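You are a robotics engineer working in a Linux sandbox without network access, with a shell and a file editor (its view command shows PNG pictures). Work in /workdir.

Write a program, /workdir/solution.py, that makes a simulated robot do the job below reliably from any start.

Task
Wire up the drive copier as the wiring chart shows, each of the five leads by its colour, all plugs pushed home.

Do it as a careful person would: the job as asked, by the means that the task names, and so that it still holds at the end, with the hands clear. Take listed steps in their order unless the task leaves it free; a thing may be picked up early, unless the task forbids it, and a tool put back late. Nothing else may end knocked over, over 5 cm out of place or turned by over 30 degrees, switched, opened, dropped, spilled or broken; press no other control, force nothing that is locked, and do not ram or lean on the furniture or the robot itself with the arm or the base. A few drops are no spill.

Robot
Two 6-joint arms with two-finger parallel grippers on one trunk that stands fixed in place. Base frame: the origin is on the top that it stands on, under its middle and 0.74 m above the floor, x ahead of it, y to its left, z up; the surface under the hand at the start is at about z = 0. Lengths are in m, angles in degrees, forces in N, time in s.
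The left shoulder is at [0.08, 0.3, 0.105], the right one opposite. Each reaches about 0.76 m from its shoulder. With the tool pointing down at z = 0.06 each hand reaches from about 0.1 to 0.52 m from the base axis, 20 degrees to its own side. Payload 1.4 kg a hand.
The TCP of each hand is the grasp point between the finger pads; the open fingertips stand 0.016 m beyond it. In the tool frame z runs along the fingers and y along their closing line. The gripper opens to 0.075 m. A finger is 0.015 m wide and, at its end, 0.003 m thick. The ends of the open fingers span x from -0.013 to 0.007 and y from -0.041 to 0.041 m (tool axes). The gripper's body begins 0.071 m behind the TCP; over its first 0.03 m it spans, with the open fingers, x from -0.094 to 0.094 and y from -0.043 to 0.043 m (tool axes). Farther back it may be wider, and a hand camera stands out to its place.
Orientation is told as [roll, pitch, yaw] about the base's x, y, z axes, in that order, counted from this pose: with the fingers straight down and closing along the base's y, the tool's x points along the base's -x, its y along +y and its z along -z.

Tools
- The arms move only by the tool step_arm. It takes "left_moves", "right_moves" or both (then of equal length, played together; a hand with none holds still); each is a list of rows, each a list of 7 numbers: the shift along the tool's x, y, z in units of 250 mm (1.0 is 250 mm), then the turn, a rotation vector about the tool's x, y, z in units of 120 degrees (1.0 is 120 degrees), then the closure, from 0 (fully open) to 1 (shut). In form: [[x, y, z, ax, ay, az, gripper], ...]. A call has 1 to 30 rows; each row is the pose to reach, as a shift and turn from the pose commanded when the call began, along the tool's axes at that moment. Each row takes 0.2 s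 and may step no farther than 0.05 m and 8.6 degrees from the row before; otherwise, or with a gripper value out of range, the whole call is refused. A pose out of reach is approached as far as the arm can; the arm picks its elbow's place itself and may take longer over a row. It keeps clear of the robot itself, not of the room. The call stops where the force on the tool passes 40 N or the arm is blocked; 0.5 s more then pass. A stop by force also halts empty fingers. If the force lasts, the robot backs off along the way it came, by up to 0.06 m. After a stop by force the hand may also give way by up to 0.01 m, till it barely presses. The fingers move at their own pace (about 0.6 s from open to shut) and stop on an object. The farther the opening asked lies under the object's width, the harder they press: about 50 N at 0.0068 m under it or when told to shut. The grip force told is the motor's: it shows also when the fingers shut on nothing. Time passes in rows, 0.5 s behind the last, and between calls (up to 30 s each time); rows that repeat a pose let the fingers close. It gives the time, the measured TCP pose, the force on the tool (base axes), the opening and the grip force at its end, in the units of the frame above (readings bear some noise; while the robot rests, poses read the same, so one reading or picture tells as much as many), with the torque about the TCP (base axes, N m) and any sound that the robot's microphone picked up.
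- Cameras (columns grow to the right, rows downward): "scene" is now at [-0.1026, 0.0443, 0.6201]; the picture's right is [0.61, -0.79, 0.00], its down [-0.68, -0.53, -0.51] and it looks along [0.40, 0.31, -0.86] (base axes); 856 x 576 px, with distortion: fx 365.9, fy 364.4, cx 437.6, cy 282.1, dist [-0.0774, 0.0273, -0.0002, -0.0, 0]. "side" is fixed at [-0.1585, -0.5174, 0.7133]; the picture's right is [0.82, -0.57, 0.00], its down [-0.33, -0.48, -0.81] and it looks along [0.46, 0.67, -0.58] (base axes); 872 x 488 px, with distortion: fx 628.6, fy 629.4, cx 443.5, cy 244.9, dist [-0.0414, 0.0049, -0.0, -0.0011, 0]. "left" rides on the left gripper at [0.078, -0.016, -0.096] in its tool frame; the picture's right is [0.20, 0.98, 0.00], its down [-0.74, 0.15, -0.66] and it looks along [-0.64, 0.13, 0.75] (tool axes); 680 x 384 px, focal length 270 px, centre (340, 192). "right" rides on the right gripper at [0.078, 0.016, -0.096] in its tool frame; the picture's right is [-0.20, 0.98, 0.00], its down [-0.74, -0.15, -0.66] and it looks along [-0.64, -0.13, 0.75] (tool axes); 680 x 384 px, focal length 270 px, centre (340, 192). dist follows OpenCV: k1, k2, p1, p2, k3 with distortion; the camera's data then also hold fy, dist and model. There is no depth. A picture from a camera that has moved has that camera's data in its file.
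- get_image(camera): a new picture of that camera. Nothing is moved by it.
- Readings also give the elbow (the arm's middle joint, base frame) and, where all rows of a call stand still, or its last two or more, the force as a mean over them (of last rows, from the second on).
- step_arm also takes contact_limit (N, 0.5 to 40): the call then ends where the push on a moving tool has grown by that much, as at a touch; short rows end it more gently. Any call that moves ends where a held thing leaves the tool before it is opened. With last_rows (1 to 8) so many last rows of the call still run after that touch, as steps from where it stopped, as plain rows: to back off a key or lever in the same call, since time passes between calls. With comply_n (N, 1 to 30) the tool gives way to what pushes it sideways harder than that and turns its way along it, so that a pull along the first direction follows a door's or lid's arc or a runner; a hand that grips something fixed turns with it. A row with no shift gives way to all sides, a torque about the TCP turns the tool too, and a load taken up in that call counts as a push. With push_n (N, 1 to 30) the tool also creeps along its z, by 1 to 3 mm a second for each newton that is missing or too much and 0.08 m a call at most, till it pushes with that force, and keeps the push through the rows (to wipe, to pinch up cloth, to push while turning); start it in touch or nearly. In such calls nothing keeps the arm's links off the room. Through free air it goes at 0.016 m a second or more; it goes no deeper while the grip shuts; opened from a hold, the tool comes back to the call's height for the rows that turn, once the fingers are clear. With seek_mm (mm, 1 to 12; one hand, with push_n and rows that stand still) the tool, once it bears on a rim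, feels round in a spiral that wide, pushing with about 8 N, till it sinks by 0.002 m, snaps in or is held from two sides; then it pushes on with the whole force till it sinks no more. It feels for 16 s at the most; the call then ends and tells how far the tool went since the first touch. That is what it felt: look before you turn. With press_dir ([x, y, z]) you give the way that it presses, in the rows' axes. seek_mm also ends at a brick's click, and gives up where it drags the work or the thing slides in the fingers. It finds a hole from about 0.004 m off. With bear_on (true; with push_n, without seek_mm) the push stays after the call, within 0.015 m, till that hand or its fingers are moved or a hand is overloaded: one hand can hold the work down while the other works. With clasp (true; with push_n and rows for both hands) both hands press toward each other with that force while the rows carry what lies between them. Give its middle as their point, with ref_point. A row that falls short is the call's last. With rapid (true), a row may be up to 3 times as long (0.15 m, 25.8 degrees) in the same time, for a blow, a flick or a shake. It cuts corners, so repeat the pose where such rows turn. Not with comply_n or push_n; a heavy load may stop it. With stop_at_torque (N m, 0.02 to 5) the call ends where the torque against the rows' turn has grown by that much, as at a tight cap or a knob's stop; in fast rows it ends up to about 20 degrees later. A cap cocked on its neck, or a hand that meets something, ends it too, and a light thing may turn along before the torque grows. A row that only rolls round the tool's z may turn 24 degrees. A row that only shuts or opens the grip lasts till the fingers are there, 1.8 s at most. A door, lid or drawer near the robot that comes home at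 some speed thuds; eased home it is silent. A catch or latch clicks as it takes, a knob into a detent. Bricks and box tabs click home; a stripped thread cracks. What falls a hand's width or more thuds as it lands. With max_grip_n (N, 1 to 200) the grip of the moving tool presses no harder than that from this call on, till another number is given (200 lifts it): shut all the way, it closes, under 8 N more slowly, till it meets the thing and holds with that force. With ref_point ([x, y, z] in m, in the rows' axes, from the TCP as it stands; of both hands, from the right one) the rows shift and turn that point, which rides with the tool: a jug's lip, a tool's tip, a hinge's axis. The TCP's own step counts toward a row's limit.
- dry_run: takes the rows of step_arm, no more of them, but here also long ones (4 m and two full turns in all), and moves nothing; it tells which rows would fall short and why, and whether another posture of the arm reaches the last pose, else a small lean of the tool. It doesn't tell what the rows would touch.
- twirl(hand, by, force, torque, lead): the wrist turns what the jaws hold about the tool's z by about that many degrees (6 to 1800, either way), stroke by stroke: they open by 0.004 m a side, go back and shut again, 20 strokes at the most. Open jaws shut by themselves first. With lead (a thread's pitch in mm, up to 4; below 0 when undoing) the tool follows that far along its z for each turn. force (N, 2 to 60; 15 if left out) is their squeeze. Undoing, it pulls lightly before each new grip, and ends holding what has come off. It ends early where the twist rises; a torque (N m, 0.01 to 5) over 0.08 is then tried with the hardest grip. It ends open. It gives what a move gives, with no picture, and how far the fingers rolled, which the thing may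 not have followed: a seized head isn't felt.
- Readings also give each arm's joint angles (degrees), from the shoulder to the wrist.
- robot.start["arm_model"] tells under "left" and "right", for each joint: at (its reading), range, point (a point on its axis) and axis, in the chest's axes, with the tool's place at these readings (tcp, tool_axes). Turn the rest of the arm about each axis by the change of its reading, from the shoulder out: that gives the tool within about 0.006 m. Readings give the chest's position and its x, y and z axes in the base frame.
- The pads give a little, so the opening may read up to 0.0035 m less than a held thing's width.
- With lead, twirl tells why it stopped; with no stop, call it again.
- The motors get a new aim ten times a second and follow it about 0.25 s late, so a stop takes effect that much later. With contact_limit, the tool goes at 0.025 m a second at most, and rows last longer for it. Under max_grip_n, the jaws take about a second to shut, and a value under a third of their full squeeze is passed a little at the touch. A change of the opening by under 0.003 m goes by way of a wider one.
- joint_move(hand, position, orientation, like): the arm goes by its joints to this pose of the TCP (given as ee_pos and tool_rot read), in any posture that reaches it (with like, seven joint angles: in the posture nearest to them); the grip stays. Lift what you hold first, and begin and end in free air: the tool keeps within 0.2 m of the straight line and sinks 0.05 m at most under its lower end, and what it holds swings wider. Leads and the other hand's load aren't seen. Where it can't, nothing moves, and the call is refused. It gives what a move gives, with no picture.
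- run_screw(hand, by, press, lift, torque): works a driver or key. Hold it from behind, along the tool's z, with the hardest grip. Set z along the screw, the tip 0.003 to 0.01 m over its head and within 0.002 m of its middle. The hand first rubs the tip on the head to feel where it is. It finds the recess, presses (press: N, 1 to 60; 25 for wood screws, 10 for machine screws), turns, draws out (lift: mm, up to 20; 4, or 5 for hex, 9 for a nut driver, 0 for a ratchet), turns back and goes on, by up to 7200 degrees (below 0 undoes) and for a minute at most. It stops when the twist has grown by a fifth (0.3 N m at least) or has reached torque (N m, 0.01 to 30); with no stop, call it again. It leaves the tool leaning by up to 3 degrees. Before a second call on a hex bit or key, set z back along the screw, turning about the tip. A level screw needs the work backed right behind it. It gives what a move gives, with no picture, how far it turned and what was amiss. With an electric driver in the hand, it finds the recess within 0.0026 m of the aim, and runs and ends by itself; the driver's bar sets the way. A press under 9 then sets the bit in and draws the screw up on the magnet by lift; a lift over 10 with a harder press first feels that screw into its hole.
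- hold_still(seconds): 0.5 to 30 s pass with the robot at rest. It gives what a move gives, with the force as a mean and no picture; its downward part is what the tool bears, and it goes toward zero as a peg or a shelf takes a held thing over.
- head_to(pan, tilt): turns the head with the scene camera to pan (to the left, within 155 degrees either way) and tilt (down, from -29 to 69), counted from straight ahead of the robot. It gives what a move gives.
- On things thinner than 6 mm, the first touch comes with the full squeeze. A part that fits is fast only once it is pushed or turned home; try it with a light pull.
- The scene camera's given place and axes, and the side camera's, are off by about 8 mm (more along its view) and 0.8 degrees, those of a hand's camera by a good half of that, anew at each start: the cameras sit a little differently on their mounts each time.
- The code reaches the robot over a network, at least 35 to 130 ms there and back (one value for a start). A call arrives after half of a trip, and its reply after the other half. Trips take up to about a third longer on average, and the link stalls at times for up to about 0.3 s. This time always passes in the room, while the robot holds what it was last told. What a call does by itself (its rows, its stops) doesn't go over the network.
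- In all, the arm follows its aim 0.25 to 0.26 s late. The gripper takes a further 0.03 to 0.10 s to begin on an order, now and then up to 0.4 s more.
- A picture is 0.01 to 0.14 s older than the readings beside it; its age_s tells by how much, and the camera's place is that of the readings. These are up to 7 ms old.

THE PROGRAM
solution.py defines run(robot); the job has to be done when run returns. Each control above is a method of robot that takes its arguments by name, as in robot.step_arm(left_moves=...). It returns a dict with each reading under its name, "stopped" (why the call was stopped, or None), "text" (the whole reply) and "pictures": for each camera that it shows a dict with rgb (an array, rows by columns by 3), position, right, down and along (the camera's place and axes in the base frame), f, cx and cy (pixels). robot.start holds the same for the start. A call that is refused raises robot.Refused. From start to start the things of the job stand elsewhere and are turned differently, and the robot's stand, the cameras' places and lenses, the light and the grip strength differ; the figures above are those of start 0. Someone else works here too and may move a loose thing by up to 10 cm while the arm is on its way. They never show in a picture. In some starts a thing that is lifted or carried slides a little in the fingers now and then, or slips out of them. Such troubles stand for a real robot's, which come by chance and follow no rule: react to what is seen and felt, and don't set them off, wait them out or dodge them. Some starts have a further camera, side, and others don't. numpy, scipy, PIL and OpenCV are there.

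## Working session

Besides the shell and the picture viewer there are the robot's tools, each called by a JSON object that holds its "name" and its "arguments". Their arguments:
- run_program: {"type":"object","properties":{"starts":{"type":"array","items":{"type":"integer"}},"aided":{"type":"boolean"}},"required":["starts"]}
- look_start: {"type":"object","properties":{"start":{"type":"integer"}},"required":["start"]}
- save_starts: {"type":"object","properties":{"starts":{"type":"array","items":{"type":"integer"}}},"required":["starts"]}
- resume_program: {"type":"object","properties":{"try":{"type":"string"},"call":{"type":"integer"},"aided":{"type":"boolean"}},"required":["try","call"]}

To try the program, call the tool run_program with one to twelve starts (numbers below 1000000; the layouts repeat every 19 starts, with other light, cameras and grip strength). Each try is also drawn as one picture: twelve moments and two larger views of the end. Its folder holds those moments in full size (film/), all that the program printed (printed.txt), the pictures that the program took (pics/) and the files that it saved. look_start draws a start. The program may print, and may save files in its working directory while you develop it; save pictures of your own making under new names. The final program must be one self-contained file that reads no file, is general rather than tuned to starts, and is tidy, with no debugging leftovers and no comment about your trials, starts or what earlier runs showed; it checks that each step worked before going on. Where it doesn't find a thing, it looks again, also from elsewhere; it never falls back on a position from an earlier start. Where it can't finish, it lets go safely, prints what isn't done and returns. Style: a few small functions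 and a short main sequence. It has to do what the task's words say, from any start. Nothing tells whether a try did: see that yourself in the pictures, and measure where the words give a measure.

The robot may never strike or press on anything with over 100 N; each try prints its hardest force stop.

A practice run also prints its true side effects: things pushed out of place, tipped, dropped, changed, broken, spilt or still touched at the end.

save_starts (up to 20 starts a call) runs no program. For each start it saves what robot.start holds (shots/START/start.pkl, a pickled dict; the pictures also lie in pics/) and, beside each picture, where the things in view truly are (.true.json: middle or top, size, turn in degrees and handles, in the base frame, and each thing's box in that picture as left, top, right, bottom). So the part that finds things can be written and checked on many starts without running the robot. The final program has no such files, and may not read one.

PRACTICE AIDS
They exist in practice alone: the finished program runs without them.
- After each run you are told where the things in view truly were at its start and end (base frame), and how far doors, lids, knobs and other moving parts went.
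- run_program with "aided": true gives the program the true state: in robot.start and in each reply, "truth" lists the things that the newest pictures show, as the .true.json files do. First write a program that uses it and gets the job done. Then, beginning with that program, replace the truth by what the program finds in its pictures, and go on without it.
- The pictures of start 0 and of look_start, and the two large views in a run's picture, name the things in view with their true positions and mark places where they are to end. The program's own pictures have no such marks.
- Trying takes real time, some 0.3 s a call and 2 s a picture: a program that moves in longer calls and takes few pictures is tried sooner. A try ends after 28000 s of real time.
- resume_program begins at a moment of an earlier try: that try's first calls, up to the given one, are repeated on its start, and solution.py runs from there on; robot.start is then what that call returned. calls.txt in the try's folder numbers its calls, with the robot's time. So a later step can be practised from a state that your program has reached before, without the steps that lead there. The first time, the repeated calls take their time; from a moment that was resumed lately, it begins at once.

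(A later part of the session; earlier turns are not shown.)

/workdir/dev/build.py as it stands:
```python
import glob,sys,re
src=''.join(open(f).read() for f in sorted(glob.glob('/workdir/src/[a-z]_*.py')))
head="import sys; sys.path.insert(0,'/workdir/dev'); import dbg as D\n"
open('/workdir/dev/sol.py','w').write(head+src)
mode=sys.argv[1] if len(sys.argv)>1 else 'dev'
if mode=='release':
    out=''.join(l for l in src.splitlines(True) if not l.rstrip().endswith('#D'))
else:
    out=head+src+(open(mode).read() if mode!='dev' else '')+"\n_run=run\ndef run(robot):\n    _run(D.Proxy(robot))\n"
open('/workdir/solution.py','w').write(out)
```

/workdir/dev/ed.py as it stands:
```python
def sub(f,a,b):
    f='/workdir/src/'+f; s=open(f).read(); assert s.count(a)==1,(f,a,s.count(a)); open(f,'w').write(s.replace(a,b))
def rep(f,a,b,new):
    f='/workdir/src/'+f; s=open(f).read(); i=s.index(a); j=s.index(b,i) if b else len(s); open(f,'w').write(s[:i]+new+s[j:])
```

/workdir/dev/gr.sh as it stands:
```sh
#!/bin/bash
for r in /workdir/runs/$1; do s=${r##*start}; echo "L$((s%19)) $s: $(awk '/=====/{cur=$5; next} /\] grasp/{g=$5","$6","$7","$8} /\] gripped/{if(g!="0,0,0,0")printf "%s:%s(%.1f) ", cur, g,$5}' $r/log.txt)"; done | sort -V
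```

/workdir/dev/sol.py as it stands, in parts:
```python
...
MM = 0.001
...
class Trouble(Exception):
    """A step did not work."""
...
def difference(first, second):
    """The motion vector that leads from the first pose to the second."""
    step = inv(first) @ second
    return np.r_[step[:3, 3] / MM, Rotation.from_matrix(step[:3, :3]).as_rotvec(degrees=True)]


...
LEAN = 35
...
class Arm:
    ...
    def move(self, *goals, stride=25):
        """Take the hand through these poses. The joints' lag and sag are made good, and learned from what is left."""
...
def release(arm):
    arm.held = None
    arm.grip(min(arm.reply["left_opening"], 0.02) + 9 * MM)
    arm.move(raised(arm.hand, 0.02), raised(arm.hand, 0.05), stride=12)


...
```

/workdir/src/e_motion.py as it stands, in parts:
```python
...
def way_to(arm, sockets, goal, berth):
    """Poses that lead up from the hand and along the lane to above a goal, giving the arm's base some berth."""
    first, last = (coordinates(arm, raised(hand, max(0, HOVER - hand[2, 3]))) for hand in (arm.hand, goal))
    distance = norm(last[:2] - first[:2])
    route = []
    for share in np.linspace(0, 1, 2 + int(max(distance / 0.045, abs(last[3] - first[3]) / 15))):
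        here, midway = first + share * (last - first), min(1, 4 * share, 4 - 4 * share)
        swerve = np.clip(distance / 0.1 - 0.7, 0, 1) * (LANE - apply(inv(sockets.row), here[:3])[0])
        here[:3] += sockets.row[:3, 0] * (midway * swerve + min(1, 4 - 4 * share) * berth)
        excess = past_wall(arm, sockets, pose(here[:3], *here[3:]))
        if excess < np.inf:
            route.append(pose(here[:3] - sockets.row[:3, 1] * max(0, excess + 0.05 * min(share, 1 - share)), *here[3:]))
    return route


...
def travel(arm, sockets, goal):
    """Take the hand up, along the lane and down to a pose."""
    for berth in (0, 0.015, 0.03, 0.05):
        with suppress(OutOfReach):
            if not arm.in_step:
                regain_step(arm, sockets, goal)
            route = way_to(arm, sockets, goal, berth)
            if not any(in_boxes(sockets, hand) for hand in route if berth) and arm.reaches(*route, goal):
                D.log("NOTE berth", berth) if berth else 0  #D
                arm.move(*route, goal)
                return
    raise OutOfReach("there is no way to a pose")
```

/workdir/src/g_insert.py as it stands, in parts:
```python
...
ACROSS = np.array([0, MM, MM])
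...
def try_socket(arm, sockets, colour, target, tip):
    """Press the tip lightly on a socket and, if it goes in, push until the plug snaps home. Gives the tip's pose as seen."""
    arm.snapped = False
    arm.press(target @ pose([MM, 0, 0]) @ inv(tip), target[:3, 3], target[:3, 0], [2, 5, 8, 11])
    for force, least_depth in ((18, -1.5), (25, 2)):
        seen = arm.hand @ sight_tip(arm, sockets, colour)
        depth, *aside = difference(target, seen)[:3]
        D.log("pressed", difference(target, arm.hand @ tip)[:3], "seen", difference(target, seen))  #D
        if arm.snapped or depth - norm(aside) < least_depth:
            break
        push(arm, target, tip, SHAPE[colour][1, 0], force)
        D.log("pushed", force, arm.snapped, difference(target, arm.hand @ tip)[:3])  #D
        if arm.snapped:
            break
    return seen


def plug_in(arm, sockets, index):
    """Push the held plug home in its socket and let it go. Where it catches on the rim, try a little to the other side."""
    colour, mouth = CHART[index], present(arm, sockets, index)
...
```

```bash
cd /workdir/dev && python3 - <<'E'
from ed import *
sub('e_motion.py','''        here[:3] += sockets.row[:3, 0] * (midway * swerve + min(1, 4 - 4 * share) * berth)
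''','''        wide = min(1, 4 - 4 * share) * berth
        here[:3] += sockets.row[:3, 0] * (midway * swerve + wide)
        here[4] += min(1, wide / 0.05) * max(0, LEAN - here[4])
''')
sub('e_motion.py','(0, 0.015, 0.03, 0.05):','(0, 0.015, 0.03, 0.05, 0.08):')
sub('g_insert.py','''        if arm.snapped:
            release(arm)
            return
        shift = np.clip(shift - 0.35 * difference(mouth, seen)[:3] * ACROSS, -1.8 * MM, 1.8 * MM)
        arm.move(back, stride=12)
    raise Trouble("the plug does not go into its socket")
''','''        if not arm.snapped and difference(mouth, seen)[0] < 7:
            arm.move(back, stride=12)
        if arm.snapped or difference(mouth, arm.hand @ tip)[0] > -3:  # the socket holds it
            release(arm)
            break
        shift = np.clip(shift - 0.35 * difference(mouth, seen)[:3] * ACROSS, -1.8 * MM, 1.8 * MM)
    if not arm.snapped:
        raise Trouble("the plug has not snapped home")
''')
E
cd .. && python3 dev/build.py dev && grep -h -B1 -A3 "pushed 25 False" runs/02[6-9]*/log.txt runs/032*/log.txt | grep -E "pressed|pushed|approach" | cut -c1-150 | head -30; grep -h -A4 "pushed 18 False" runs/02[6-9]*/log.txt runs/032_start[789]*/log.txt | grep -E "pressed" | sed 's/.*pressed//' | cut -c1-100
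```

```text
[260s c220 v57] pressed [ 9.55 -0.35 -0.29] seen [ 8.77 -0.01 -0.24 -0.31 -1.5  -0.29]
[264s c221 v57] pushed 25 False [ 9.73 -0.24  0.35]
[267s c224 v58] approach [ 7.93 -0.65 -1.03] [0.   0.2  0.27]
[272s c228 v60] pressed [10.69 -3.39 -0.44] seen [ 9.38 -0.32 -0.39 -0.45 -1.25 -1.14]
[277s c229 v60] pushed 25 False [10.56 -3.56 -0.61]
[280s c232 v61] approach [ 7.73 -0.79 -0.43] [0.   0.59 0.49]
[284s c236 v63] pressed [10.24 -3.9  -0.57] seen [ 8.91 -0.4  -0.43 -0.56 -1.12 -1.02]
[289s c237 v63] pushed 25 False [10.28 -3.81 -0.32]
[292s c240 v64] approach [ 7.29 -0.59  0.68] [0.   0.89 0.15]
[297s c244 v66] pressed [10.34 -3.8   0.84] seen [ 9.06 -0.35  0.81 -0.81 -1.47 -0.85]
[301s c245 v66] pushed 25 False [10.34 -3.67  1.08]
[304s c248 v67] approach [ 7.78 -1.16 -2.23] [0.   1.47 1.26]
[319s c256 v69] pressed [10.95 -4.19 -1.6 ] seen [ 9.49 -0.73 -1.78 -0.81 -1.43 -1.05]
[323s c257 v69] pushed 25 False [10.63 -4.32 -1.41]
[326s c260 v70] approach [ 7.52 -0.64  0.78] [0.   4.   3.61]
[331s c264 v72] pressed [10.93 -4.23  1.12] seen [ 9.2  -0.53  1.99 -1.04 -1.58 -0.86]
[336s c265 v72] pushed 25 False [10.92 -4.2   1.07]
[339s c268 v73] approach [ 8.09 -0.89 -3.44] [0. 4. 4.]
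[354s c276 v75] pressed [11.29 -4.49 -3.49] seen [ 8.85 -0.93 -3.09 -0.91 -1.02 -1.  ]
[358s c277 v75] pushed 25 False [10.85 -4.24 -3.57]
 [ 4.62 -1.05 -0.42] seen [ 3.6   0.11 -0.65 -0.86  0.8   0.25]
 [4.85 0.15 0.47] seen [ 3.15  0.59  0.23 -0.23 -0.65  0.44]
 [ 3.51 -0.24  1.27] seen [ 2.89  0.32  0.96 -0.34  0.76  0.5 ]
 [3.03 2.03 1.52] seen [ 1.8   3.11  2.43 -0.33  0.11  0.65]
 [ 2.09 -0.52 -2.76] seen [ 0.48 -1.68 -2.81 -0.33  1.44 -0.62]
 [-0.31  0.76 -1.52] seen [-0.41  0.65 -2.21 -0.51  2.27  0.54]
 [3.34 0.34 0.83] seen [ 3.17 -0.72  2.02 -0.07  0.74  0.62]
 [2.98 0.37 2.29] seen [ 1.62  0.23  2.09 -0.58  0.17  0.39]
 [3.08 1.15 1.23] seen [ 1.76  2.06  1.73 -0.24  0.47  0.55]
 [2.17 1.52 1.21] seen [ 1.16  2.33  1.63 -0.03  0.31  0.64]
 [ 4.85  0.23 -0.04] seen [ 4.37 -0.28  0.27 -0.55 -0.11  0.56]
 [ 0.36 -0.27 -2.03] seen [-1.37 -0.05 -3.57  0.12  2.99  0.18]
 [ 2.33 -0.94 -2.88] seen [ 2.06 -1.21 -3.01  0.1   1.71 -1.24]
```

{"name": "run_program", "arguments": {"starts": [84,85,100,76,78,83,86,87,90,91,92,94], "aided": true}}

```text
start 84: the program ran to its end; ended at 525 s after 443 calls; force stops 0; side effects: none; picture: runs/033_start84/film.png
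truly, at the start (base frame, m): yellow network lead middle [0.328, 0.301, 0.003]; yellow network plug middle [0.313, 0.498, 0.007], turned 4.0 degrees; yellow network plug middle [0.343, 0.103, 0.007], turned -176.0 degrees; red power lead middle [0.346, 0.43, 0.003]; red power plug middle [0.333, 0.627, 0.006], turned 3.0 degrees; red power plug middle [0.357, 0.233, 0.006], turned -177.0 degrees; green data lead middle [0.24, 0.268, 0.003]; green data plug middle [0.24, 0.465, 0.005], turned -1.0 degrees; green data plug middle [0.243, 0.071, 0.005], turned -179.0 degrees; black power lead middle [0.189, 0.45, 0.004]; black power plug middle [0.169, 0.646, 0.006], turned 5.0 degrees; black power plug middle [0.204, 0.254, 0.006], turned -179.0 degrees; blue data lead middle [0.216, 0.449, 0.003]; blue data plug middle [0.271, 0.638, 0.005], turned -18.0 degrees; blue data plug middle [0.158, 0.261, 0.005], turned 164.0 degrees; knurled board screw middle [0.336, -0.272, 0.02], turned -90.0 degrees
truly, at the end (base frame, m): yellow network lead middle [0.286, 0.247, 0.013]; yellow network plug middle [0.388, 0.321, 0.026], turned -90.0 degrees; yellow network plug middle [0.388, 0.171, 0.026], turned -90.0 degrees; red power lead middle [0.289, 0.432, 0.012]; red power plug middle [0.385, 0.489, 0.026], turned -90.0 degrees; red power plug middle [0.385, 0.435, 0.026], turned -90.0 degrees; green data lead middle [0.281, 0.303, 0.013]; green data plug middle [0.385, 0.359, 0.026], turned -90.0 degrees; green data plug middle [0.385, 0.252, 0.026], turned -90.0 degrees; black power lead middle [0.28, 0.549, 0.013]; black power plug middle [0.385, 0.581, 0.026], turned -90.0 degrees; black power plug middle [0.385, 0.525, 0.026], turned -90.0 degrees; blue data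 lead middle [0.294, 0.507, 0.013]; blue data plug middle [0.385, 0.618, 0.026], turned -88.0 degrees; blue data plug middle [0.385, 0.397, 0.026], turned -90.0 degrees; knurled board screw middle [0.336, -0.272, 0.02], turned -90.0 degrees

start 85: the program ran to its end; ended at 472 s after 383 calls; force stops 0; side effects: none; picture: runs/033_start85/film.png
truly, at the start (base frame, m): yellow network lead middle [0.354, 0.456, 0.003]; yellow network plug middle [0.35, 0.654, 0.007], turned 1.0 degrees; yellow network plug middle [0.358, 0.258, 0.007], turned -179.0 degrees; red power lead middle [0.306, 0.382, 0.003]; red power plug middle [0.315, 0.579, 0.006], turned -1.0 degrees; red power plug middle [0.305, 0.185, 0.006], turned 179.0 degrees; green data lead middle [0.299, 0.29, 0.004]; green data plug middle [0.335, 0.482, 0.005], turned -3.0 degrees; green data plug middle [0.251, 0.1, 0.005], turned 171.0 degrees; black power lead middle [0.188, 0.442, 0.003]; black power plug middle [0.144, 0.635, 0.006], turned 13.0 degrees; black power plug middle [0.232, 0.25, 0.006], turned -167.0 degrees; blue data lead middle [0.172, 0.343, 0.003]; blue data plug middle [0.187, 0.539, 0.005], turned -5.0 degrees; blue data plug middle [0.156, 0.146, 0.005], turned 175.0 degrees; knurled board screw middle [0.336, -0.272, 0.02], turned -90.0 degrees
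truly, at the end (base frame, m): yellow network lead middle [0.286, 0.247, 0.012]; yellow network plug middle [0.388, 0.321, 0.026], turned -90.0 degrees; yellow network plug middle [0.388, 0.171, 0.026], turned -90.0 degrees; red power lead middle [0.294, 0.427, 0.01]; red power plug middle [0.385, 0.489, 0.025], turned -90.0 degrees; red power plug middle [0.385, 0.435, 0.026], turned -89.0 degrees; green data lead middle [0.281, 0.304, 0.012]; green data plug middle [0.385, 0.359, 0.026], turned -90.0 degrees; green data plug middle [0.385, 0.252, 0.025], turned -90.0 degrees; black power lead middle [0.28, 0.556, 0.012]; black power plug middle [0.385, 0.581, 0.026], turned -90.0 degrees; black power plug middle [0.385, 0.525, 0.025], turned -90.0 degrees; blue data lead middle [0.294, 0.505, 0.012]; blue data plug middle [0.384, 0.618, 0.026], turned -87.0 degrees; blue data plug middle [0.385, 0.397, 0.026], turned -90.0 degrees; knurled board screw middle [0.336, -0.272, 0.02], turned -90.0 degrees

start 100: the program ran to its end; ended at 540 s after 447 calls; force stops 0; side effects: none; picture: runs/033_start100/film.png
truly, at the start (base frame, m): yellow network lead middle [0.339, 0.355, 0.004]; yellow network plug middle [0.327, 0.551, 0.007], turned -6.0 degrees; yellow network plug middle [0.362, 0.159, 0.007], turned -177.0 degrees; red power lead middle [0.327, 0.431, 0.003]; red power plug middle [0.363, 0.613, 0.006], turned 15.0 degrees; red power plug middle [0.301, 0.247, 0.006], turned -172.0 degrees; green data lead middle [0.246, 0.325, 0.003]; green data plug middle [0.253, 0.521, 0.005], turned -2.0 degrees; green data plug middle [0.24, 0.127, 0.005], turned 178.0 degrees; black power lead middle [0.211, 0.445, 0.003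]; black power plug middle [0.203, 0.642, 0.006], turned 2.0 degrees; black power plug middle [0.219, 0.248, 0.006], turned -178.0 degrees; blue data lead middle [0.143, 0.357, 0.003]; blue data plug middle [0.1, 0.55, 0.005], turned 12.0 degrees; blue data plug middle [0.184, 0.165, 0.005], turned -168.0 degrees; knurled board screw middle [0.336, -0.272, 0.02], turned -90.0 degrees
truly, at the end (base frame, m): yellow network lead middle [0.288, 0.238, 0.013]; yellow network plug middle [0.388, 0.321, 0.026], turned -90.0 degrees; yellow network plug middle [0.388, 0.171, 0.026], turned -90.0 degrees; red power lead middle [0.324, 0.411, 0.014]; red power plug middle [0.385, 0.488, 0.026], turned -86.0 degrees; red power plug middle [0.385, 0.435, 0.026], turned -90.0 degrees; green data lead middle [0.281, 0.304, 0.013]; green data plug middle [0.385, 0.359, 0.026], turned -90.0 degrees; green data plug middle [0.385, 0.252, 0.025], turned -90.0 degrees; black power lead middle [0.287, 0.529, 0.015]; black power plug middle [0.385, 0.581, 0.026], turned -90.0 degrees; black power plug middle [0.385, 0.525, 0.026], turned -90.0 degrees; blue data lead middle [0.294, 0.507, 0.025]; blue data plug middle [0.385, 0.618, 0.026], turned -88.0 degrees; blue data plug middle [0.385, 0.397, 0.026], turned -90.0 degrees; knurled board screw middle [0.336, -0.272, 0.02], turned -90.0 degrees

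start 76: the program ran to its end; ended at 470 s after 393 calls; force stops 0; side effects: none; picture: runs/033_start76/film.png
truly, at the start (base frame, m): yellow network lead middle [0.327, 0.345, 0.003]; yellow network plug middle [0.312, 0.542, 0.007], turned 5.0 degrees; yellow network plug middle [0.343, 0.147, 0.007], turned -175.0 degrees; red power lead middle [0.332, 0.455, 0.003]; red power plug middle [0.317, 0.652, 0.006], turned 4.0 degrees; red power plug middle [0.345, 0.258, 0.006], turned -176.0 degrees; green data lead middle [0.246, 0.27, 0.003]; green data plug middle [0.282, 0.463, 0.005], turned -18.0 degrees; green data plug middle [0.239, 0.074, 0.005], turned 180.0 degrees; black power lead middle [0.213, 0.428, 0.004]; black power plug middle [0.235, 0.624, 0.006], turned -3.0 degrees; black power plug middle [0.176, 0.235, 0.006], turned 168.0 degrees; blue data lead middle [0.188, 0.318, 0.003]; blue data plug middle [0.179, 0.515, 0.005], turned 2.0 degrees; blue data plug middle [0.196, 0.121, 0.005], turned -178.0 degrees; knurled board screw middle [0.336, -0.272, 0.02], turned -90.0 degrees
truly, at the end (base frame, m): yellow network lead middle [0.286, 0.246, 0.012]; yellow network plug middle [0.388, 0.321, 0.026], turned -90.0 degrees; yellow network plug middle [0.388, 0.171, 0.026], turned -90.0 degrees; red power lead middle [0.283, 0.481, 0.012]; red power plug middle [0.385, 0.489, 0.026], turned -88.0 degrees; red power plug middle [0.385, 0.435, 0.026], turned -90.0 degrees; green data lead middle [0.281, 0.304, 0.013]; green data plug middle [0.385, 0.359, 0.026], turned -90.0 degrees; green data plug middle [0.385, 0.252, 0.026], turned -90.0 degrees; black power lead middle [0.292, 0.525, 0.012]; black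 power plug middle [0.385, 0.581, 0.026], turned -90.0 degrees; black power plug middle [0.385, 0.525, 0.026], turned -89.0 degrees; blue data lead middle [0.297, 0.495, 0.014]; blue data plug middle [0.384, 0.618, 0.026], turned -86.0 degrees; blue data plug middle [0.385, 0.397, 0.026], turned -90.0 degrees; knurled board screw middle [0.336, -0.272, 0.02], turned -90.0 degrees

start 78: the program ran to its end; ended at 456 s after 372 calls; force stops 0; side effects: none; picture: runs/033_start78/film.png
truly, at the start (base frame, m): yellow network lead middle [0.344, 0.349, 0.003]; yellow network plug middle [0.359, 0.546, 0.007], turned 4.0 degrees; yellow network plug middle [0.313, 0.155, 0.007], turned 177.0 degrees; red power lead middle [0.333, 0.428, 0.004]; red power plug middle [0.306, 0.623, 0.006], turned 5.0 degrees; red power plug middle [0.346, 0.232, 0.006], turned -180.0 degrees; green data lead middle [0.251, 0.337, 0.003]; green data plug middle [0.246, 0.533, 0.005], turned 2.0 degrees; green data plug middle [0.258, 0.14, 0.005], turned -178.0 degrees; black power lead middle [0.2, 0.434, 0.003]; black power plug middle [0.172, 0.63, 0.006], turned 8.0 degrees; black power plug middle [0.228, 0.239, 0.006], turned -172.0 degrees; blue data lead middle [0.177, 0.343, 0.003]; blue data plug middle [0.17, 0.54, 0.005], turned 2.0 degrees; blue data plug middle [0.182, 0.146, 0.005], turned -178.0 degrees; knurled board screw middle [0.336, -0.272, 0.02], turned -90.0 degrees
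truly, at the end (base frame, m): yellow network lead middle [0.286, 0.248, 0.013]; yellow network plug middle [0.388, 0.321, 0.026], turned -90.0 degrees; yellow network plug middle [0.388, 0.171, 0.026], turned -90.0 degrees; red power lead middle [0.282, 0.446, 0.012]; red power plug middle [0.385, 0.489, 0.026], turned -90.0 degrees; red power plug middle [0.385, 0.435, 0.026], turned -90.0 degrees; green data lead middle [0.281, 0.303, 0.013]; green data plug middle [0.385, 0.359, 0.026], turned -90.0 degrees; green data plug middle [0.385, 0.252, 0.026], turned -90.0 degrees; black power lead middle [0.28, 0.55, 0.012]; black power plug middle [0.385, 0.581, 0.026], turned -90.0 degrees; black power plug middle [0.385, 0.525, 0.026], turned -90.0 degrees; blue data lead middle [0.294, 0.506, 0.017]; blue data plug middle [0.385, 0.397, 0.026], turned -90.0 degrees; knurled board screw middle [0.336, -0.272, 0.02], turned -90.0 degrees; new board middle [0.366, -0.22, 0.021], turned -90.0 degrees

start 83: the program ran to its end; ended at 469 s after 386 calls; force stops 0; side effects: none; picture: runs/033_start83/film.png
truly, at the start (base frame, m): yellow network lead middle [0.33, 0.435, 0.003]; yellow network plug middle [0.322, 0.633, 0.007], turned 2.0 degrees; yellow network plug middle [0.339, 0.237, 0.007], turned -178.0 degrees; red power lead middle [0.295, 0.434, 0.003]; red power plug middle [0.291, 0.631, 0.006], turned -4.0 degrees; red power plug middle [0.317, 0.238, 0.006], turned -174.0 degrees; green data lead middle [0.263, 0.275, 0.003]; green data plug middle [0.262, 0.467, 0.005], turned -21.0 degrees; green data plug middle [0.293, 0.081, 0.005], turned -176.0 degrees; black power lead middle [0.233, 0.454, 0.003]; black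 power plug middle [0.249, 0.651, 0.006], turned -4.0 degrees; black power plug middle [0.218, 0.257, 0.006], turned 176.0 degrees; blue data lead middle [0.167, 0.328, 0.003]; blue data plug middle [0.115, 0.518, 0.005], turned 15.0 degrees; blue data plug middle [0.218, 0.138, 0.005], turned -165.0 degrees; knurled board screw middle [0.336, -0.272, 0.02], turned -90.0 degrees
truly, at the end (base frame, m): yellow network lead middle [0.286, 0.247, 0.012]; yellow network plug middle [0.388, 0.321, 0.026], turned -90.0 degrees; yellow network plug middle [0.388, 0.171, 0.026], turned -90.0 degrees; red power lead middle [0.288, 0.44, 0.013]; red power plug middle [0.385, 0.489, 0.026], turned -90.0 degrees; red power plug middle [0.385, 0.435, 0.026], turned -90.0 degrees; green data lead middle [0.281, 0.304, 0.013]; green data plug middle [0.385, 0.359, 0.026], turned -90.0 degrees; green data plug middle [0.385, 0.252, 0.026], turned -90.0 degrees; black power lead middle [0.28, 0.559, 0.012]; black power plug middle [0.385, 0.581, 0.026], turned -90.0 degrees; black power plug middle [0.385, 0.525, 0.026], turned -90.0 degrees; blue data lead middle [0.294, 0.504, 0.017]; blue data plug middle [0.385, 0.397, 0.026], turned -90.0 degrees; knurled board screw middle [0.336, -0.272, 0.02], turned -90.0 degrees; new board middle [0.366, -0.22, 0.021], turned -90.0 degrees

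start 86: the program ran to its end; ended at 477 s after 399 calls; force stops 0; side effects: none; picture: runs/033_start86/film.png
truly, at the start (base frame, m): yellow network lead middle [0.349, 0.314, 0.003]; yellow network plug middle [0.362, 0.512, 0.007], turned -4.0 degrees; yellow network plug middle [0.336, 0.116, 0.007], turned 176.0 degrees; red power lead middle [0.304, 0.371, 0.003]; red power plug middle [0.307, 0.568, 0.006], turned -1.0 degrees; red power plug middle [0.3, 0.174, 0.006], turned 179.0 degrees; green data lead middle [0.264, 0.297, 0.003]; green data plug middle [0.25, 0.494, 0.005], turned 4.0 degrees; green data plug middle [0.279, 0.101, 0.005], turned -176.0 degrees; black power lead middle [0.236, 0.43, 0.003]; black power plug middle [0.246, 0.627, 0.006], turned -3.0 degrees; black power plug middle [0.227, 0.233, 0.006], turned 177.0 degrees; blue data lead middle [0.179, 0.334, 0.003]; blue data plug middle [0.185, 0.531, 0.005], turned -2.0 degrees; blue data plug middle [0.171, 0.137, 0.005], turned 178.0 degrees; knurled board screw middle [0.336, -0.272, 0.02], turned -90.0 degrees
truly, at the end (base frame, m): yellow network lead middle [0.286, 0.247, 0.012]; yellow network plug middle [0.388, 0.321, 0.026], turned -90.0 degrees; yellow network plug middle [0.388, 0.171, 0.026], turned -90.0 degrees; red power lead middle [0.283, 0.444, 0.012]; red power plug middle [0.385, 0.489, 0.026], turned -90.0 degrees; red power plug middle [0.385, 0.435, 0.026], turned -90.0 degrees; green data lead middle [0.281, 0.304, 0.013]; green data plug middle [0.385, 0.359, 0.026], turned -90.0 degrees; green data plug middle [0.385, 0.252, 0.026], turned -90.0 degrees; black power lead middle [0.28, 0.559, 0.012]; black power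 plug middle [0.385, 0.581, 0.026], turned -90.0 degrees; black power plug middle [0.385, 0.525, 0.026], turned -90.0 degrees; blue data lead middle [0.294, 0.507, 0.017]; blue data plug middle [0.385, 0.619, 0.026], turned -89.0 degrees; blue data plug middle [0.385, 0.397, 0.026], turned -90.0 degrees; knurled board screw middle [0.336, -0.272, 0.02], turned -90.0 degrees

start 87: the program ran to its end; ended at 426 s after 374 calls; force stops 0; side effects: none; picture: runs/033_start87/film.png
truly, at the start (base frame, m): yellow network lead middle [0.361, 0.342, 0.003]; yellow network plug middle [0.364, 0.54, 0.007], turned -1.0 degrees; yellow network plug middle [0.358, 0.144, 0.007], turned 179.0 degrees; red power lead middle [0.293, 0.43, 0.003]; red power plug middle [0.302, 0.627, 0.006], turned -3.0 degrees; red power plug middle [0.282, 0.233, 0.006], turned 177.0 degrees; green data lead middle [0.229, 0.275, 0.003]; green data plug middle [0.27, 0.467, 0.005], turned -11.0 degrees; green data plug middle [0.195, 0.082, 0.005], turned 175.0 degrees; black power lead middle [0.223, 0.414, 0.003]; black power plug middle [0.226, 0.612, 0.006], turned -1.0 degrees; black power plug middle [0.226, 0.217, 0.006], turned -175.0 degrees; blue data lead middle [0.15, 0.328, 0.003]; blue data plug middle [0.177, 0.523, 0.005], turned -8.0 degrees; blue data plug middle [0.121, 0.133, 0.005], turned 172.0 degrees; knurled board screw middle [0.336, -0.272, 0.02], turned -90.0 degrees
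truly, at the end (base frame, m): yellow network lead middle [0.286, 0.247, 0.013]; yellow network plug middle [0.388, 0.321, 0.026], turned -90.0 degrees; yellow network plug middle [0.388, 0.171, 0.026], turned -90.0 degrees; red power lead middle [0.281, 0.452, 0.012]; red power plug middle [0.385, 0.489, 0.026], turned -90.0 degrees; red power plug middle [0.385, 0.435, 0.026], turned -90.0 degrees; green data lead middle [0.281, 0.304, 0.013]; green data plug middle [0.385, 0.359, 0.026], turned -90.0 degrees; green data plug middle [0.385, 0.252, 0.026], turned -90.0 degrees; black power lead middle [0.28, 0.557, 0.011]; black power plug middle [0.385, 0.581, 0.025], turned -90.0 degrees; black power plug middle [0.385, 0.525, 0.026], turned -90.0 degrees; blue data lead middle [0.294, 0.506, 0.017]; blue data plug middle [0.385, 0.619, 0.026], turned -89.0 degrees; blue data plug middle [0.385, 0.397, 0.026], turned -90.0 degrees; knurled board screw middle [0.336, -0.272, 0.02], turned -90.0 degrees

start 90: the program ran to its end; ended at 462 s after 375 calls; force stops 0; side effects: none; picture: runs/033_start90/film.png
truly, at the start (base frame, m): yellow network lead middle [0.347, 0.344, 0.003]; yellow network plug middle [0.363, 0.541, 0.007], turned 2.0 degrees; yellow network plug middle [0.332, 0.147, 0.007], turned -178.0 degrees; red power lead middle [0.337, 0.421, 0.003]; red power plug middle [0.325, 0.617, 0.006], turned 6.0 degrees; red power plug middle [0.362, 0.229, 0.006], turned -160.0 degrees; green data lead middle [0.243, 0.315, 0.003]; green data plug middle [0.24, 0.512, 0.005], turned 1.0 degrees; green data plug middle [0.246, 0.118, 0.005], turned 178.0 degrees; black power lead middle [0.252, 0.439, 0.004]; black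 power plug middle [0.271, 0.635, 0.006], turned -4.0 degrees; black power plug middle [0.212, 0.247, 0.006], turned 162.0 degrees; blue data lead middle [0.149, 0.346, 0.003]; blue data plug middle [0.18, 0.54, 0.005], turned -9.0 degrees; blue data plug middle [0.116, 0.152, 0.005], turned 171.0 degrees; knurled board screw middle [0.336, -0.272, 0.02], turned -90.0 degrees
truly, at the end (base frame, m): yellow network lead middle [0.286, 0.248, 0.013]; yellow network plug middle [0.388, 0.321, 0.026], turned -90.0 degrees; yellow network plug middle [0.388, 0.171, 0.026], turned -90.0 degrees; red power lead middle [0.283, 0.445, 0.012]; red power plug middle [0.385, 0.489, 0.026], turned -90.0 degrees; red power plug middle [0.385, 0.435, 0.026], turned -90.0 degrees; green data lead middle [0.281, 0.303, 0.013]; green data plug middle [0.385, 0.359, 0.026], turned -90.0 degrees; green data plug middle [0.385, 0.252, 0.026], turned -90.0 degrees; black power lead middle [0.28, 0.553, 0.011]; black power plug middle [0.385, 0.581, 0.026], turned -90.0 degrees; black power plug middle [0.385, 0.525, 0.025], turned -90.0 degrees; blue data lead middle [0.294, 0.506, 0.017]; blue data plug middle [0.385, 0.618, 0.026], turned -88.0 degrees; blue data plug middle [0.385, 0.397, 0.026], turned -90.0 degrees; knurled board screw middle [0.336, -0.272, 0.02], turned -90.0 degrees

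start 91: the program ran to its end; ended at 447 s after 375 calls; force stops 0; side effects: none; picture: runs/033_start91/film.png
truly, at the start (base frame, m): yellow network lead middle [0.328, 0.356, 0.003]; yellow network plug middle [0.342, 0.554, 0.007], turned -4.0 degrees; yellow network plug middle [0.315, 0.159, 0.007], turned 176.0 degrees; red power lead middle [0.294, 0.442, 0.003]; red power plug middle [0.29, 0.64, 0.006], turned 1.0 degrees; red power plug middle [0.295, 0.245, 0.006], turned -179.0 degrees; green data lead middle [0.246, 0.278, 0.003]; green data plug middle [0.255, 0.474, 0.005], turned -2.0 degrees; green data plug middle [0.239, 0.081, 0.005], turned 178.0 degrees; black power lead middle [0.219, 0.398, 0.003]; black power plug middle [0.22, 0.595, 0.006], turned 0.0 degrees; black power plug middle [0.217, 0.201, 0.006], turned 180.0 degrees; blue data lead middle [0.158, 0.295, 0.003]; blue data plug middle [0.131, 0.49, 0.005], turned 8.0 degrees; blue data plug middle [0.183, 0.1, 0.005], turned -172.0 degrees; knurled board screw middle [0.336, -0.272, 0.02], turned -90.0 degrees
truly, at the end (base frame, m): yellow network lead middle [0.286, 0.249, 0.012]; yellow network plug middle [0.388, 0.321, 0.026], turned -90.0 degrees; yellow network plug middle [0.388, 0.171, 0.026], turned -90.0 degrees; red power lead middle [0.281, 0.453, 0.012]; red power plug middle [0.385, 0.489, 0.026], turned -90.0 degrees; red power plug middle [0.385, 0.435, 0.026], turned -90.0 degrees; green data lead middle [0.281, 0.304, 0.014]; green data plug middle [0.385, 0.359, 0.026], turned -90.0 degrees; green data plug middle [0.385, 0.252, 0.026], turned -90.0 degrees; black power lead middle [0.28, 0.56, 0.012]; black power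 plug middle [0.385, 0.581, 0.025], turned -90.0 degrees; black power plug middle [0.385, 0.525, 0.026], turned -90.0 degrees; blue data lead middle [0.294, 0.506, 0.017]; blue data plug middle [0.385, 0.618, 0.026], turned -88.0 degrees; blue data plug middle [0.385, 0.397, 0.026], turned -90.0 degrees; knurled board screw middle [0.336, -0.272, 0.02], turned -90.0 degrees

start 92: the program ran to its end; ended at 459 s after 396 calls; force stops 0; side effects: none; picture: runs/033_start92/film.png
truly, at the start (base frame, m): yellow network lead middle [0.339, 0.43, 0.003]; yellow network plug middle [0.349, 0.628, 0.007], turned -1.0 degrees; yellow network plug middle [0.303, 0.238, 0.007], turned 162.0 degrees; red power lead middle [0.354, 0.313, 0.003]; red power plug middle [0.365, 0.51, 0.006], turned -4.0 degrees; red power plug middle [0.339, 0.116, 0.006], turned 176.0 degrees; green data lead middle [0.27, 0.36, 0.003]; green data plug middle [0.256, 0.556, 0.007], turned 5.0 degrees; green data plug middle [0.287, 0.164, 0.005], turned -174.0 degrees; black power lead middle [0.241, 0.437, 0.003]; black power plug middle [0.254, 0.634, 0.006], turned -6.0 degrees; black power plug middle [0.231, 0.24, 0.006], turned 177.0 degrees; blue data lead middle [0.188, 0.314, 0.003]; blue data plug middle [0.192, 0.511, 0.005], turned -1.0 degrees; blue data plug middle [0.182, 0.117, 0.005], turned 179.0 degrees; knurled board screw middle [0.336, -0.272, 0.02], turned -90.0 degrees
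truly, at the end (base frame, m): yellow network lead middle [0.286, 0.248, 0.013]; yellow network plug middle [0.388, 0.321, 0.026], turned -90.0 degrees; yellow network plug middle [0.388, 0.171, 0.026], turned -90.0 degrees; red power lead middle [0.289, 0.435, 0.013]; red power plug middle [0.385, 0.489, 0.026], turned -90.0 degrees; red power plug middle [0.385, 0.435, 0.026], turned -90.0 degrees; green data lead middle [0.281, 0.304, 0.013]; green data plug middle [0.385, 0.359, 0.026], turned -90.0 degrees; green data plug middle [0.385, 0.252, 0.026], turned -90.0 degrees; black power lead middle [0.283, 0.536, 0.012]; black power plug middle [0.385, 0.581, 0.025], turned -90.0 degrees; black power plug middle [0.385, 0.525, 0.026], turned -90.0 degrees; blue data lead middle [0.295, 0.502, 0.017]; blue data plug middle [0.385, 0.618, 0.026], turned -88.0 degrees; blue data plug middle [0.385, 0.397, 0.026], turned -90.0 degrees; knurled board screw middle [0.336, -0.272, 0.02], turned -90.0 degrees

start 94: the program ran to its end; ended at 450 s after 381 calls; force stops 0; side effects: none; picture: runs/033_start94/film.png
truly, at the start (base frame, m): yellow network lead middle [0.33, 0.389, 0.003]; yellow network plug middle [0.337, 0.586, 0.007], turned -2.0 degrees; yellow network plug middle [0.323, 0.191, 0.007], turned 178.0 degrees; red power lead middle [0.292, 0.449, 0.003]; red power plug middle [0.3, 0.647, 0.006], turned -3.0 degrees; red power plug middle [0.282, 0.253, 0.006], turned 178.0 degrees; green data lead middle [0.272, 0.354, 0.003]; green data plug middle [0.27, 0.551, 0.005], turned 1.0 degrees; green data plug middle [0.277, 0.157, 0.005], turned -178.0 degrees; black power lead middle [0.212, 0.433, 0.003]; black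 power plug middle [0.2, 0.63, 0.006], turned 3.0 degrees; black power plug middle [0.223, 0.237, 0.006], turned -177.0 degrees; blue data lead middle [0.178, 0.372, 0.003]; blue data plug middle [0.187, 0.568, 0.005], turned -3.0 degrees; blue data plug middle [0.167, 0.175, 0.005], turned 177.0 degrees; knurled board screw middle [0.336, -0.272, 0.02], turned -90.0 degrees
truly, at the end (base frame, m): yellow network lead middle [0.287, 0.246, 0.013]; yellow network plug middle [0.388, 0.321, 0.026], turned -90.0 degrees; yellow network plug middle [0.388, 0.171, 0.026], turned -90.0 degrees; red power lead middle [0.281, 0.453, 0.012]; red power plug middle [0.385, 0.489, 0.026], turned -90.0 degrees; red power plug middle [0.385, 0.435, 0.026], turned -89.0 degrees; green data lead middle [0.281, 0.303, 0.013]; green data plug middle [0.385, 0.359, 0.026], turned -90.0 degrees; green data plug middle [0.385, 0.252, 0.026], turned -90.0 degrees; black power lead middle [0.281, 0.546, 0.012]; black power plug middle [0.385, 0.581, 0.026], turned -90.0 degrees; black power plug middle [0.385, 0.525, 0.025], turned -90.0 degrees; blue data lead middle [0.294, 0.506, 0.017]; blue data plug middle [0.385, 0.618, 0.026], turned -88.0 degrees; blue data plug middle [0.385, 0.397, 0.026], turned -90.0 degrees; knurled board screw middle [0.336, -0.272, 0.02], turned -90.0 degrees
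```

```bash
cd /workdir; python3 dev/sum.py '033*' 8 | cut -c1-200; dev/gr.sh '033*'
```

```text
033_start76 466s c391  |3:GaaaapH |4:GaapH |5:GapH |0:GaaaapH |1:GaapH |2:GapH |8:GD |9:GapH |7:GapH |6:GapaaapapH |8:GapH [-1,0,0,0,0,0,0,0,0,0]
033_start78 452s c370  |3:GapH |4:GaapH |1:GapH |2:GapH |5:GapH |0:GapH |8:GD |9:GaapH |7:GaapH |6:GapapH |8:GapH [-1,0,0,0,0,0,0,0,0,0]
   c156 v42 NOTE berth 0.015
033_start83 465s c384  |3:GapH |4:GapH |1:GapH |2:GapH |5:GaaaapaapH |0:GaaaaapH |8:GD |9:GapH |7:GapH |6:GaapH |8:GapH [0,0,0,0,0,0,0,0,0,0]
   c138 v38 NOTE berth 0.03
033_start84 521s c441  |3:GapH |4:GapH |1:GaaaphpapH |2:GaaphpH |0:GapH |5:GDGapH |8:GD |9:GaaapH |7:GaapaapaapH |6:GapH |8:GaaapH [0,0,0,0,0,0,0,0,0,0]
033_start85 468s c381  |3:GapH |4:GaaapH |5:GapH |0:GapH |1:GaapH |2:GapH |8:GD |9:GapH |7:GapH |6:GapH |8:GapH [-1,0,0,0,0,0,0,0,0,0]
   c107 v30 NOTE berth 0.03
033_start86 473s c397  |3:GaapH |4:GaapH |1:GapH |2:GapH |5:GaaaaapapH |0:GapH |8:GD |9:GapH |7:GaapaapH |6:GapH |8:GapH [0,0,0,0,0,0,0,0,0,0]
   c169 v46 NOTE berth 0.015
033_start87 423s c372  |3:GapH |4:GapH |1:GapH |2:GapH |5:GapH |0:GaaapH |8:GD |9:GaapH |7:GapH |6:GapH |8:GapH [0,0,0,0,0,0,0,0,0,0]
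033_start90 458s c373  |3:GapH |4:GapH |1:GapH |2:GapH |5:GapH |0:GaapH |8:GD |9:GapH |7:GapH |6:GapH |8:GapH [0,0,0,0,0,0,0,0,0,0]
033_start91 443s c373  |3:GaapH |4:GapH |1:GapH |2:GapH |5:GaapH |0:GaapH |8:GD |9:GapH |7:GaapH |6:GaaapH |8:GapH [0,0,0,0,0,0,0,0,0,0]
033_start92 455s c394  |3:GapH |4:GapH |1:GaapH |2:GapH |5:GapH |0:GapH |8:GD |9:GapH |7:GapapH |6:GapH |8:GapH [0,0,0,0,0,0,0,0,0,0]
033_start94 447s c379  |3:GapH |4:GaapH |1:GaapH |2:GapH |5:GaapH |0:GaaaapH |8:GD |9:GapH |7:GapH |6:GaapH |8:GapH [0,0,0,0,0,0,0,0,0,0]
   c154 v42 NOTE berth 0.015
   c155 v42 ["row 15 (row 15: the arm would meet the robot's body; short by 0.006 m and 6"]
   c159 v42 NOTE berth 0.03
033_start100 536s c445  |3:GapH |4:GaapH |1:GaapH |2:GapH |5:GaapH |0:GaphpaaaaphpaphpapH |8:GD |9:GapH |7:G!D |7:GapH |6:GapH |8:GapH [0,0,0,0,0,0,0,0,0,0]
   c169 v43 NOTE berth 0.03
   7 c314 v75 the fingers did not close squarely on the plug
L0 76: 2:0,0,20,0(1.0) 
L2 78: 
L5 100: 3:0,0,-20,-12(1.1) 5:0,0,-10,0(1.3) 7:0,0,-20,0(2.8) 
L7 83: 
L8 84: 5:0,50,20,0(0.7) 
L9 85: 5:0,0,-10,0(1.0) 9:0,0,10,0(1.1) 
L10 86: 
L11 87: 5:0,0,-10,0(1.3) 9:0,0,10,0(1.2) 
L14 90: 5:0,0,-20,0(1.2) 
L15 91: 0:0,0,20,0(1.2) 
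L16 92: 3:0,0,-10,0(1.2) 
L18 94: 
```

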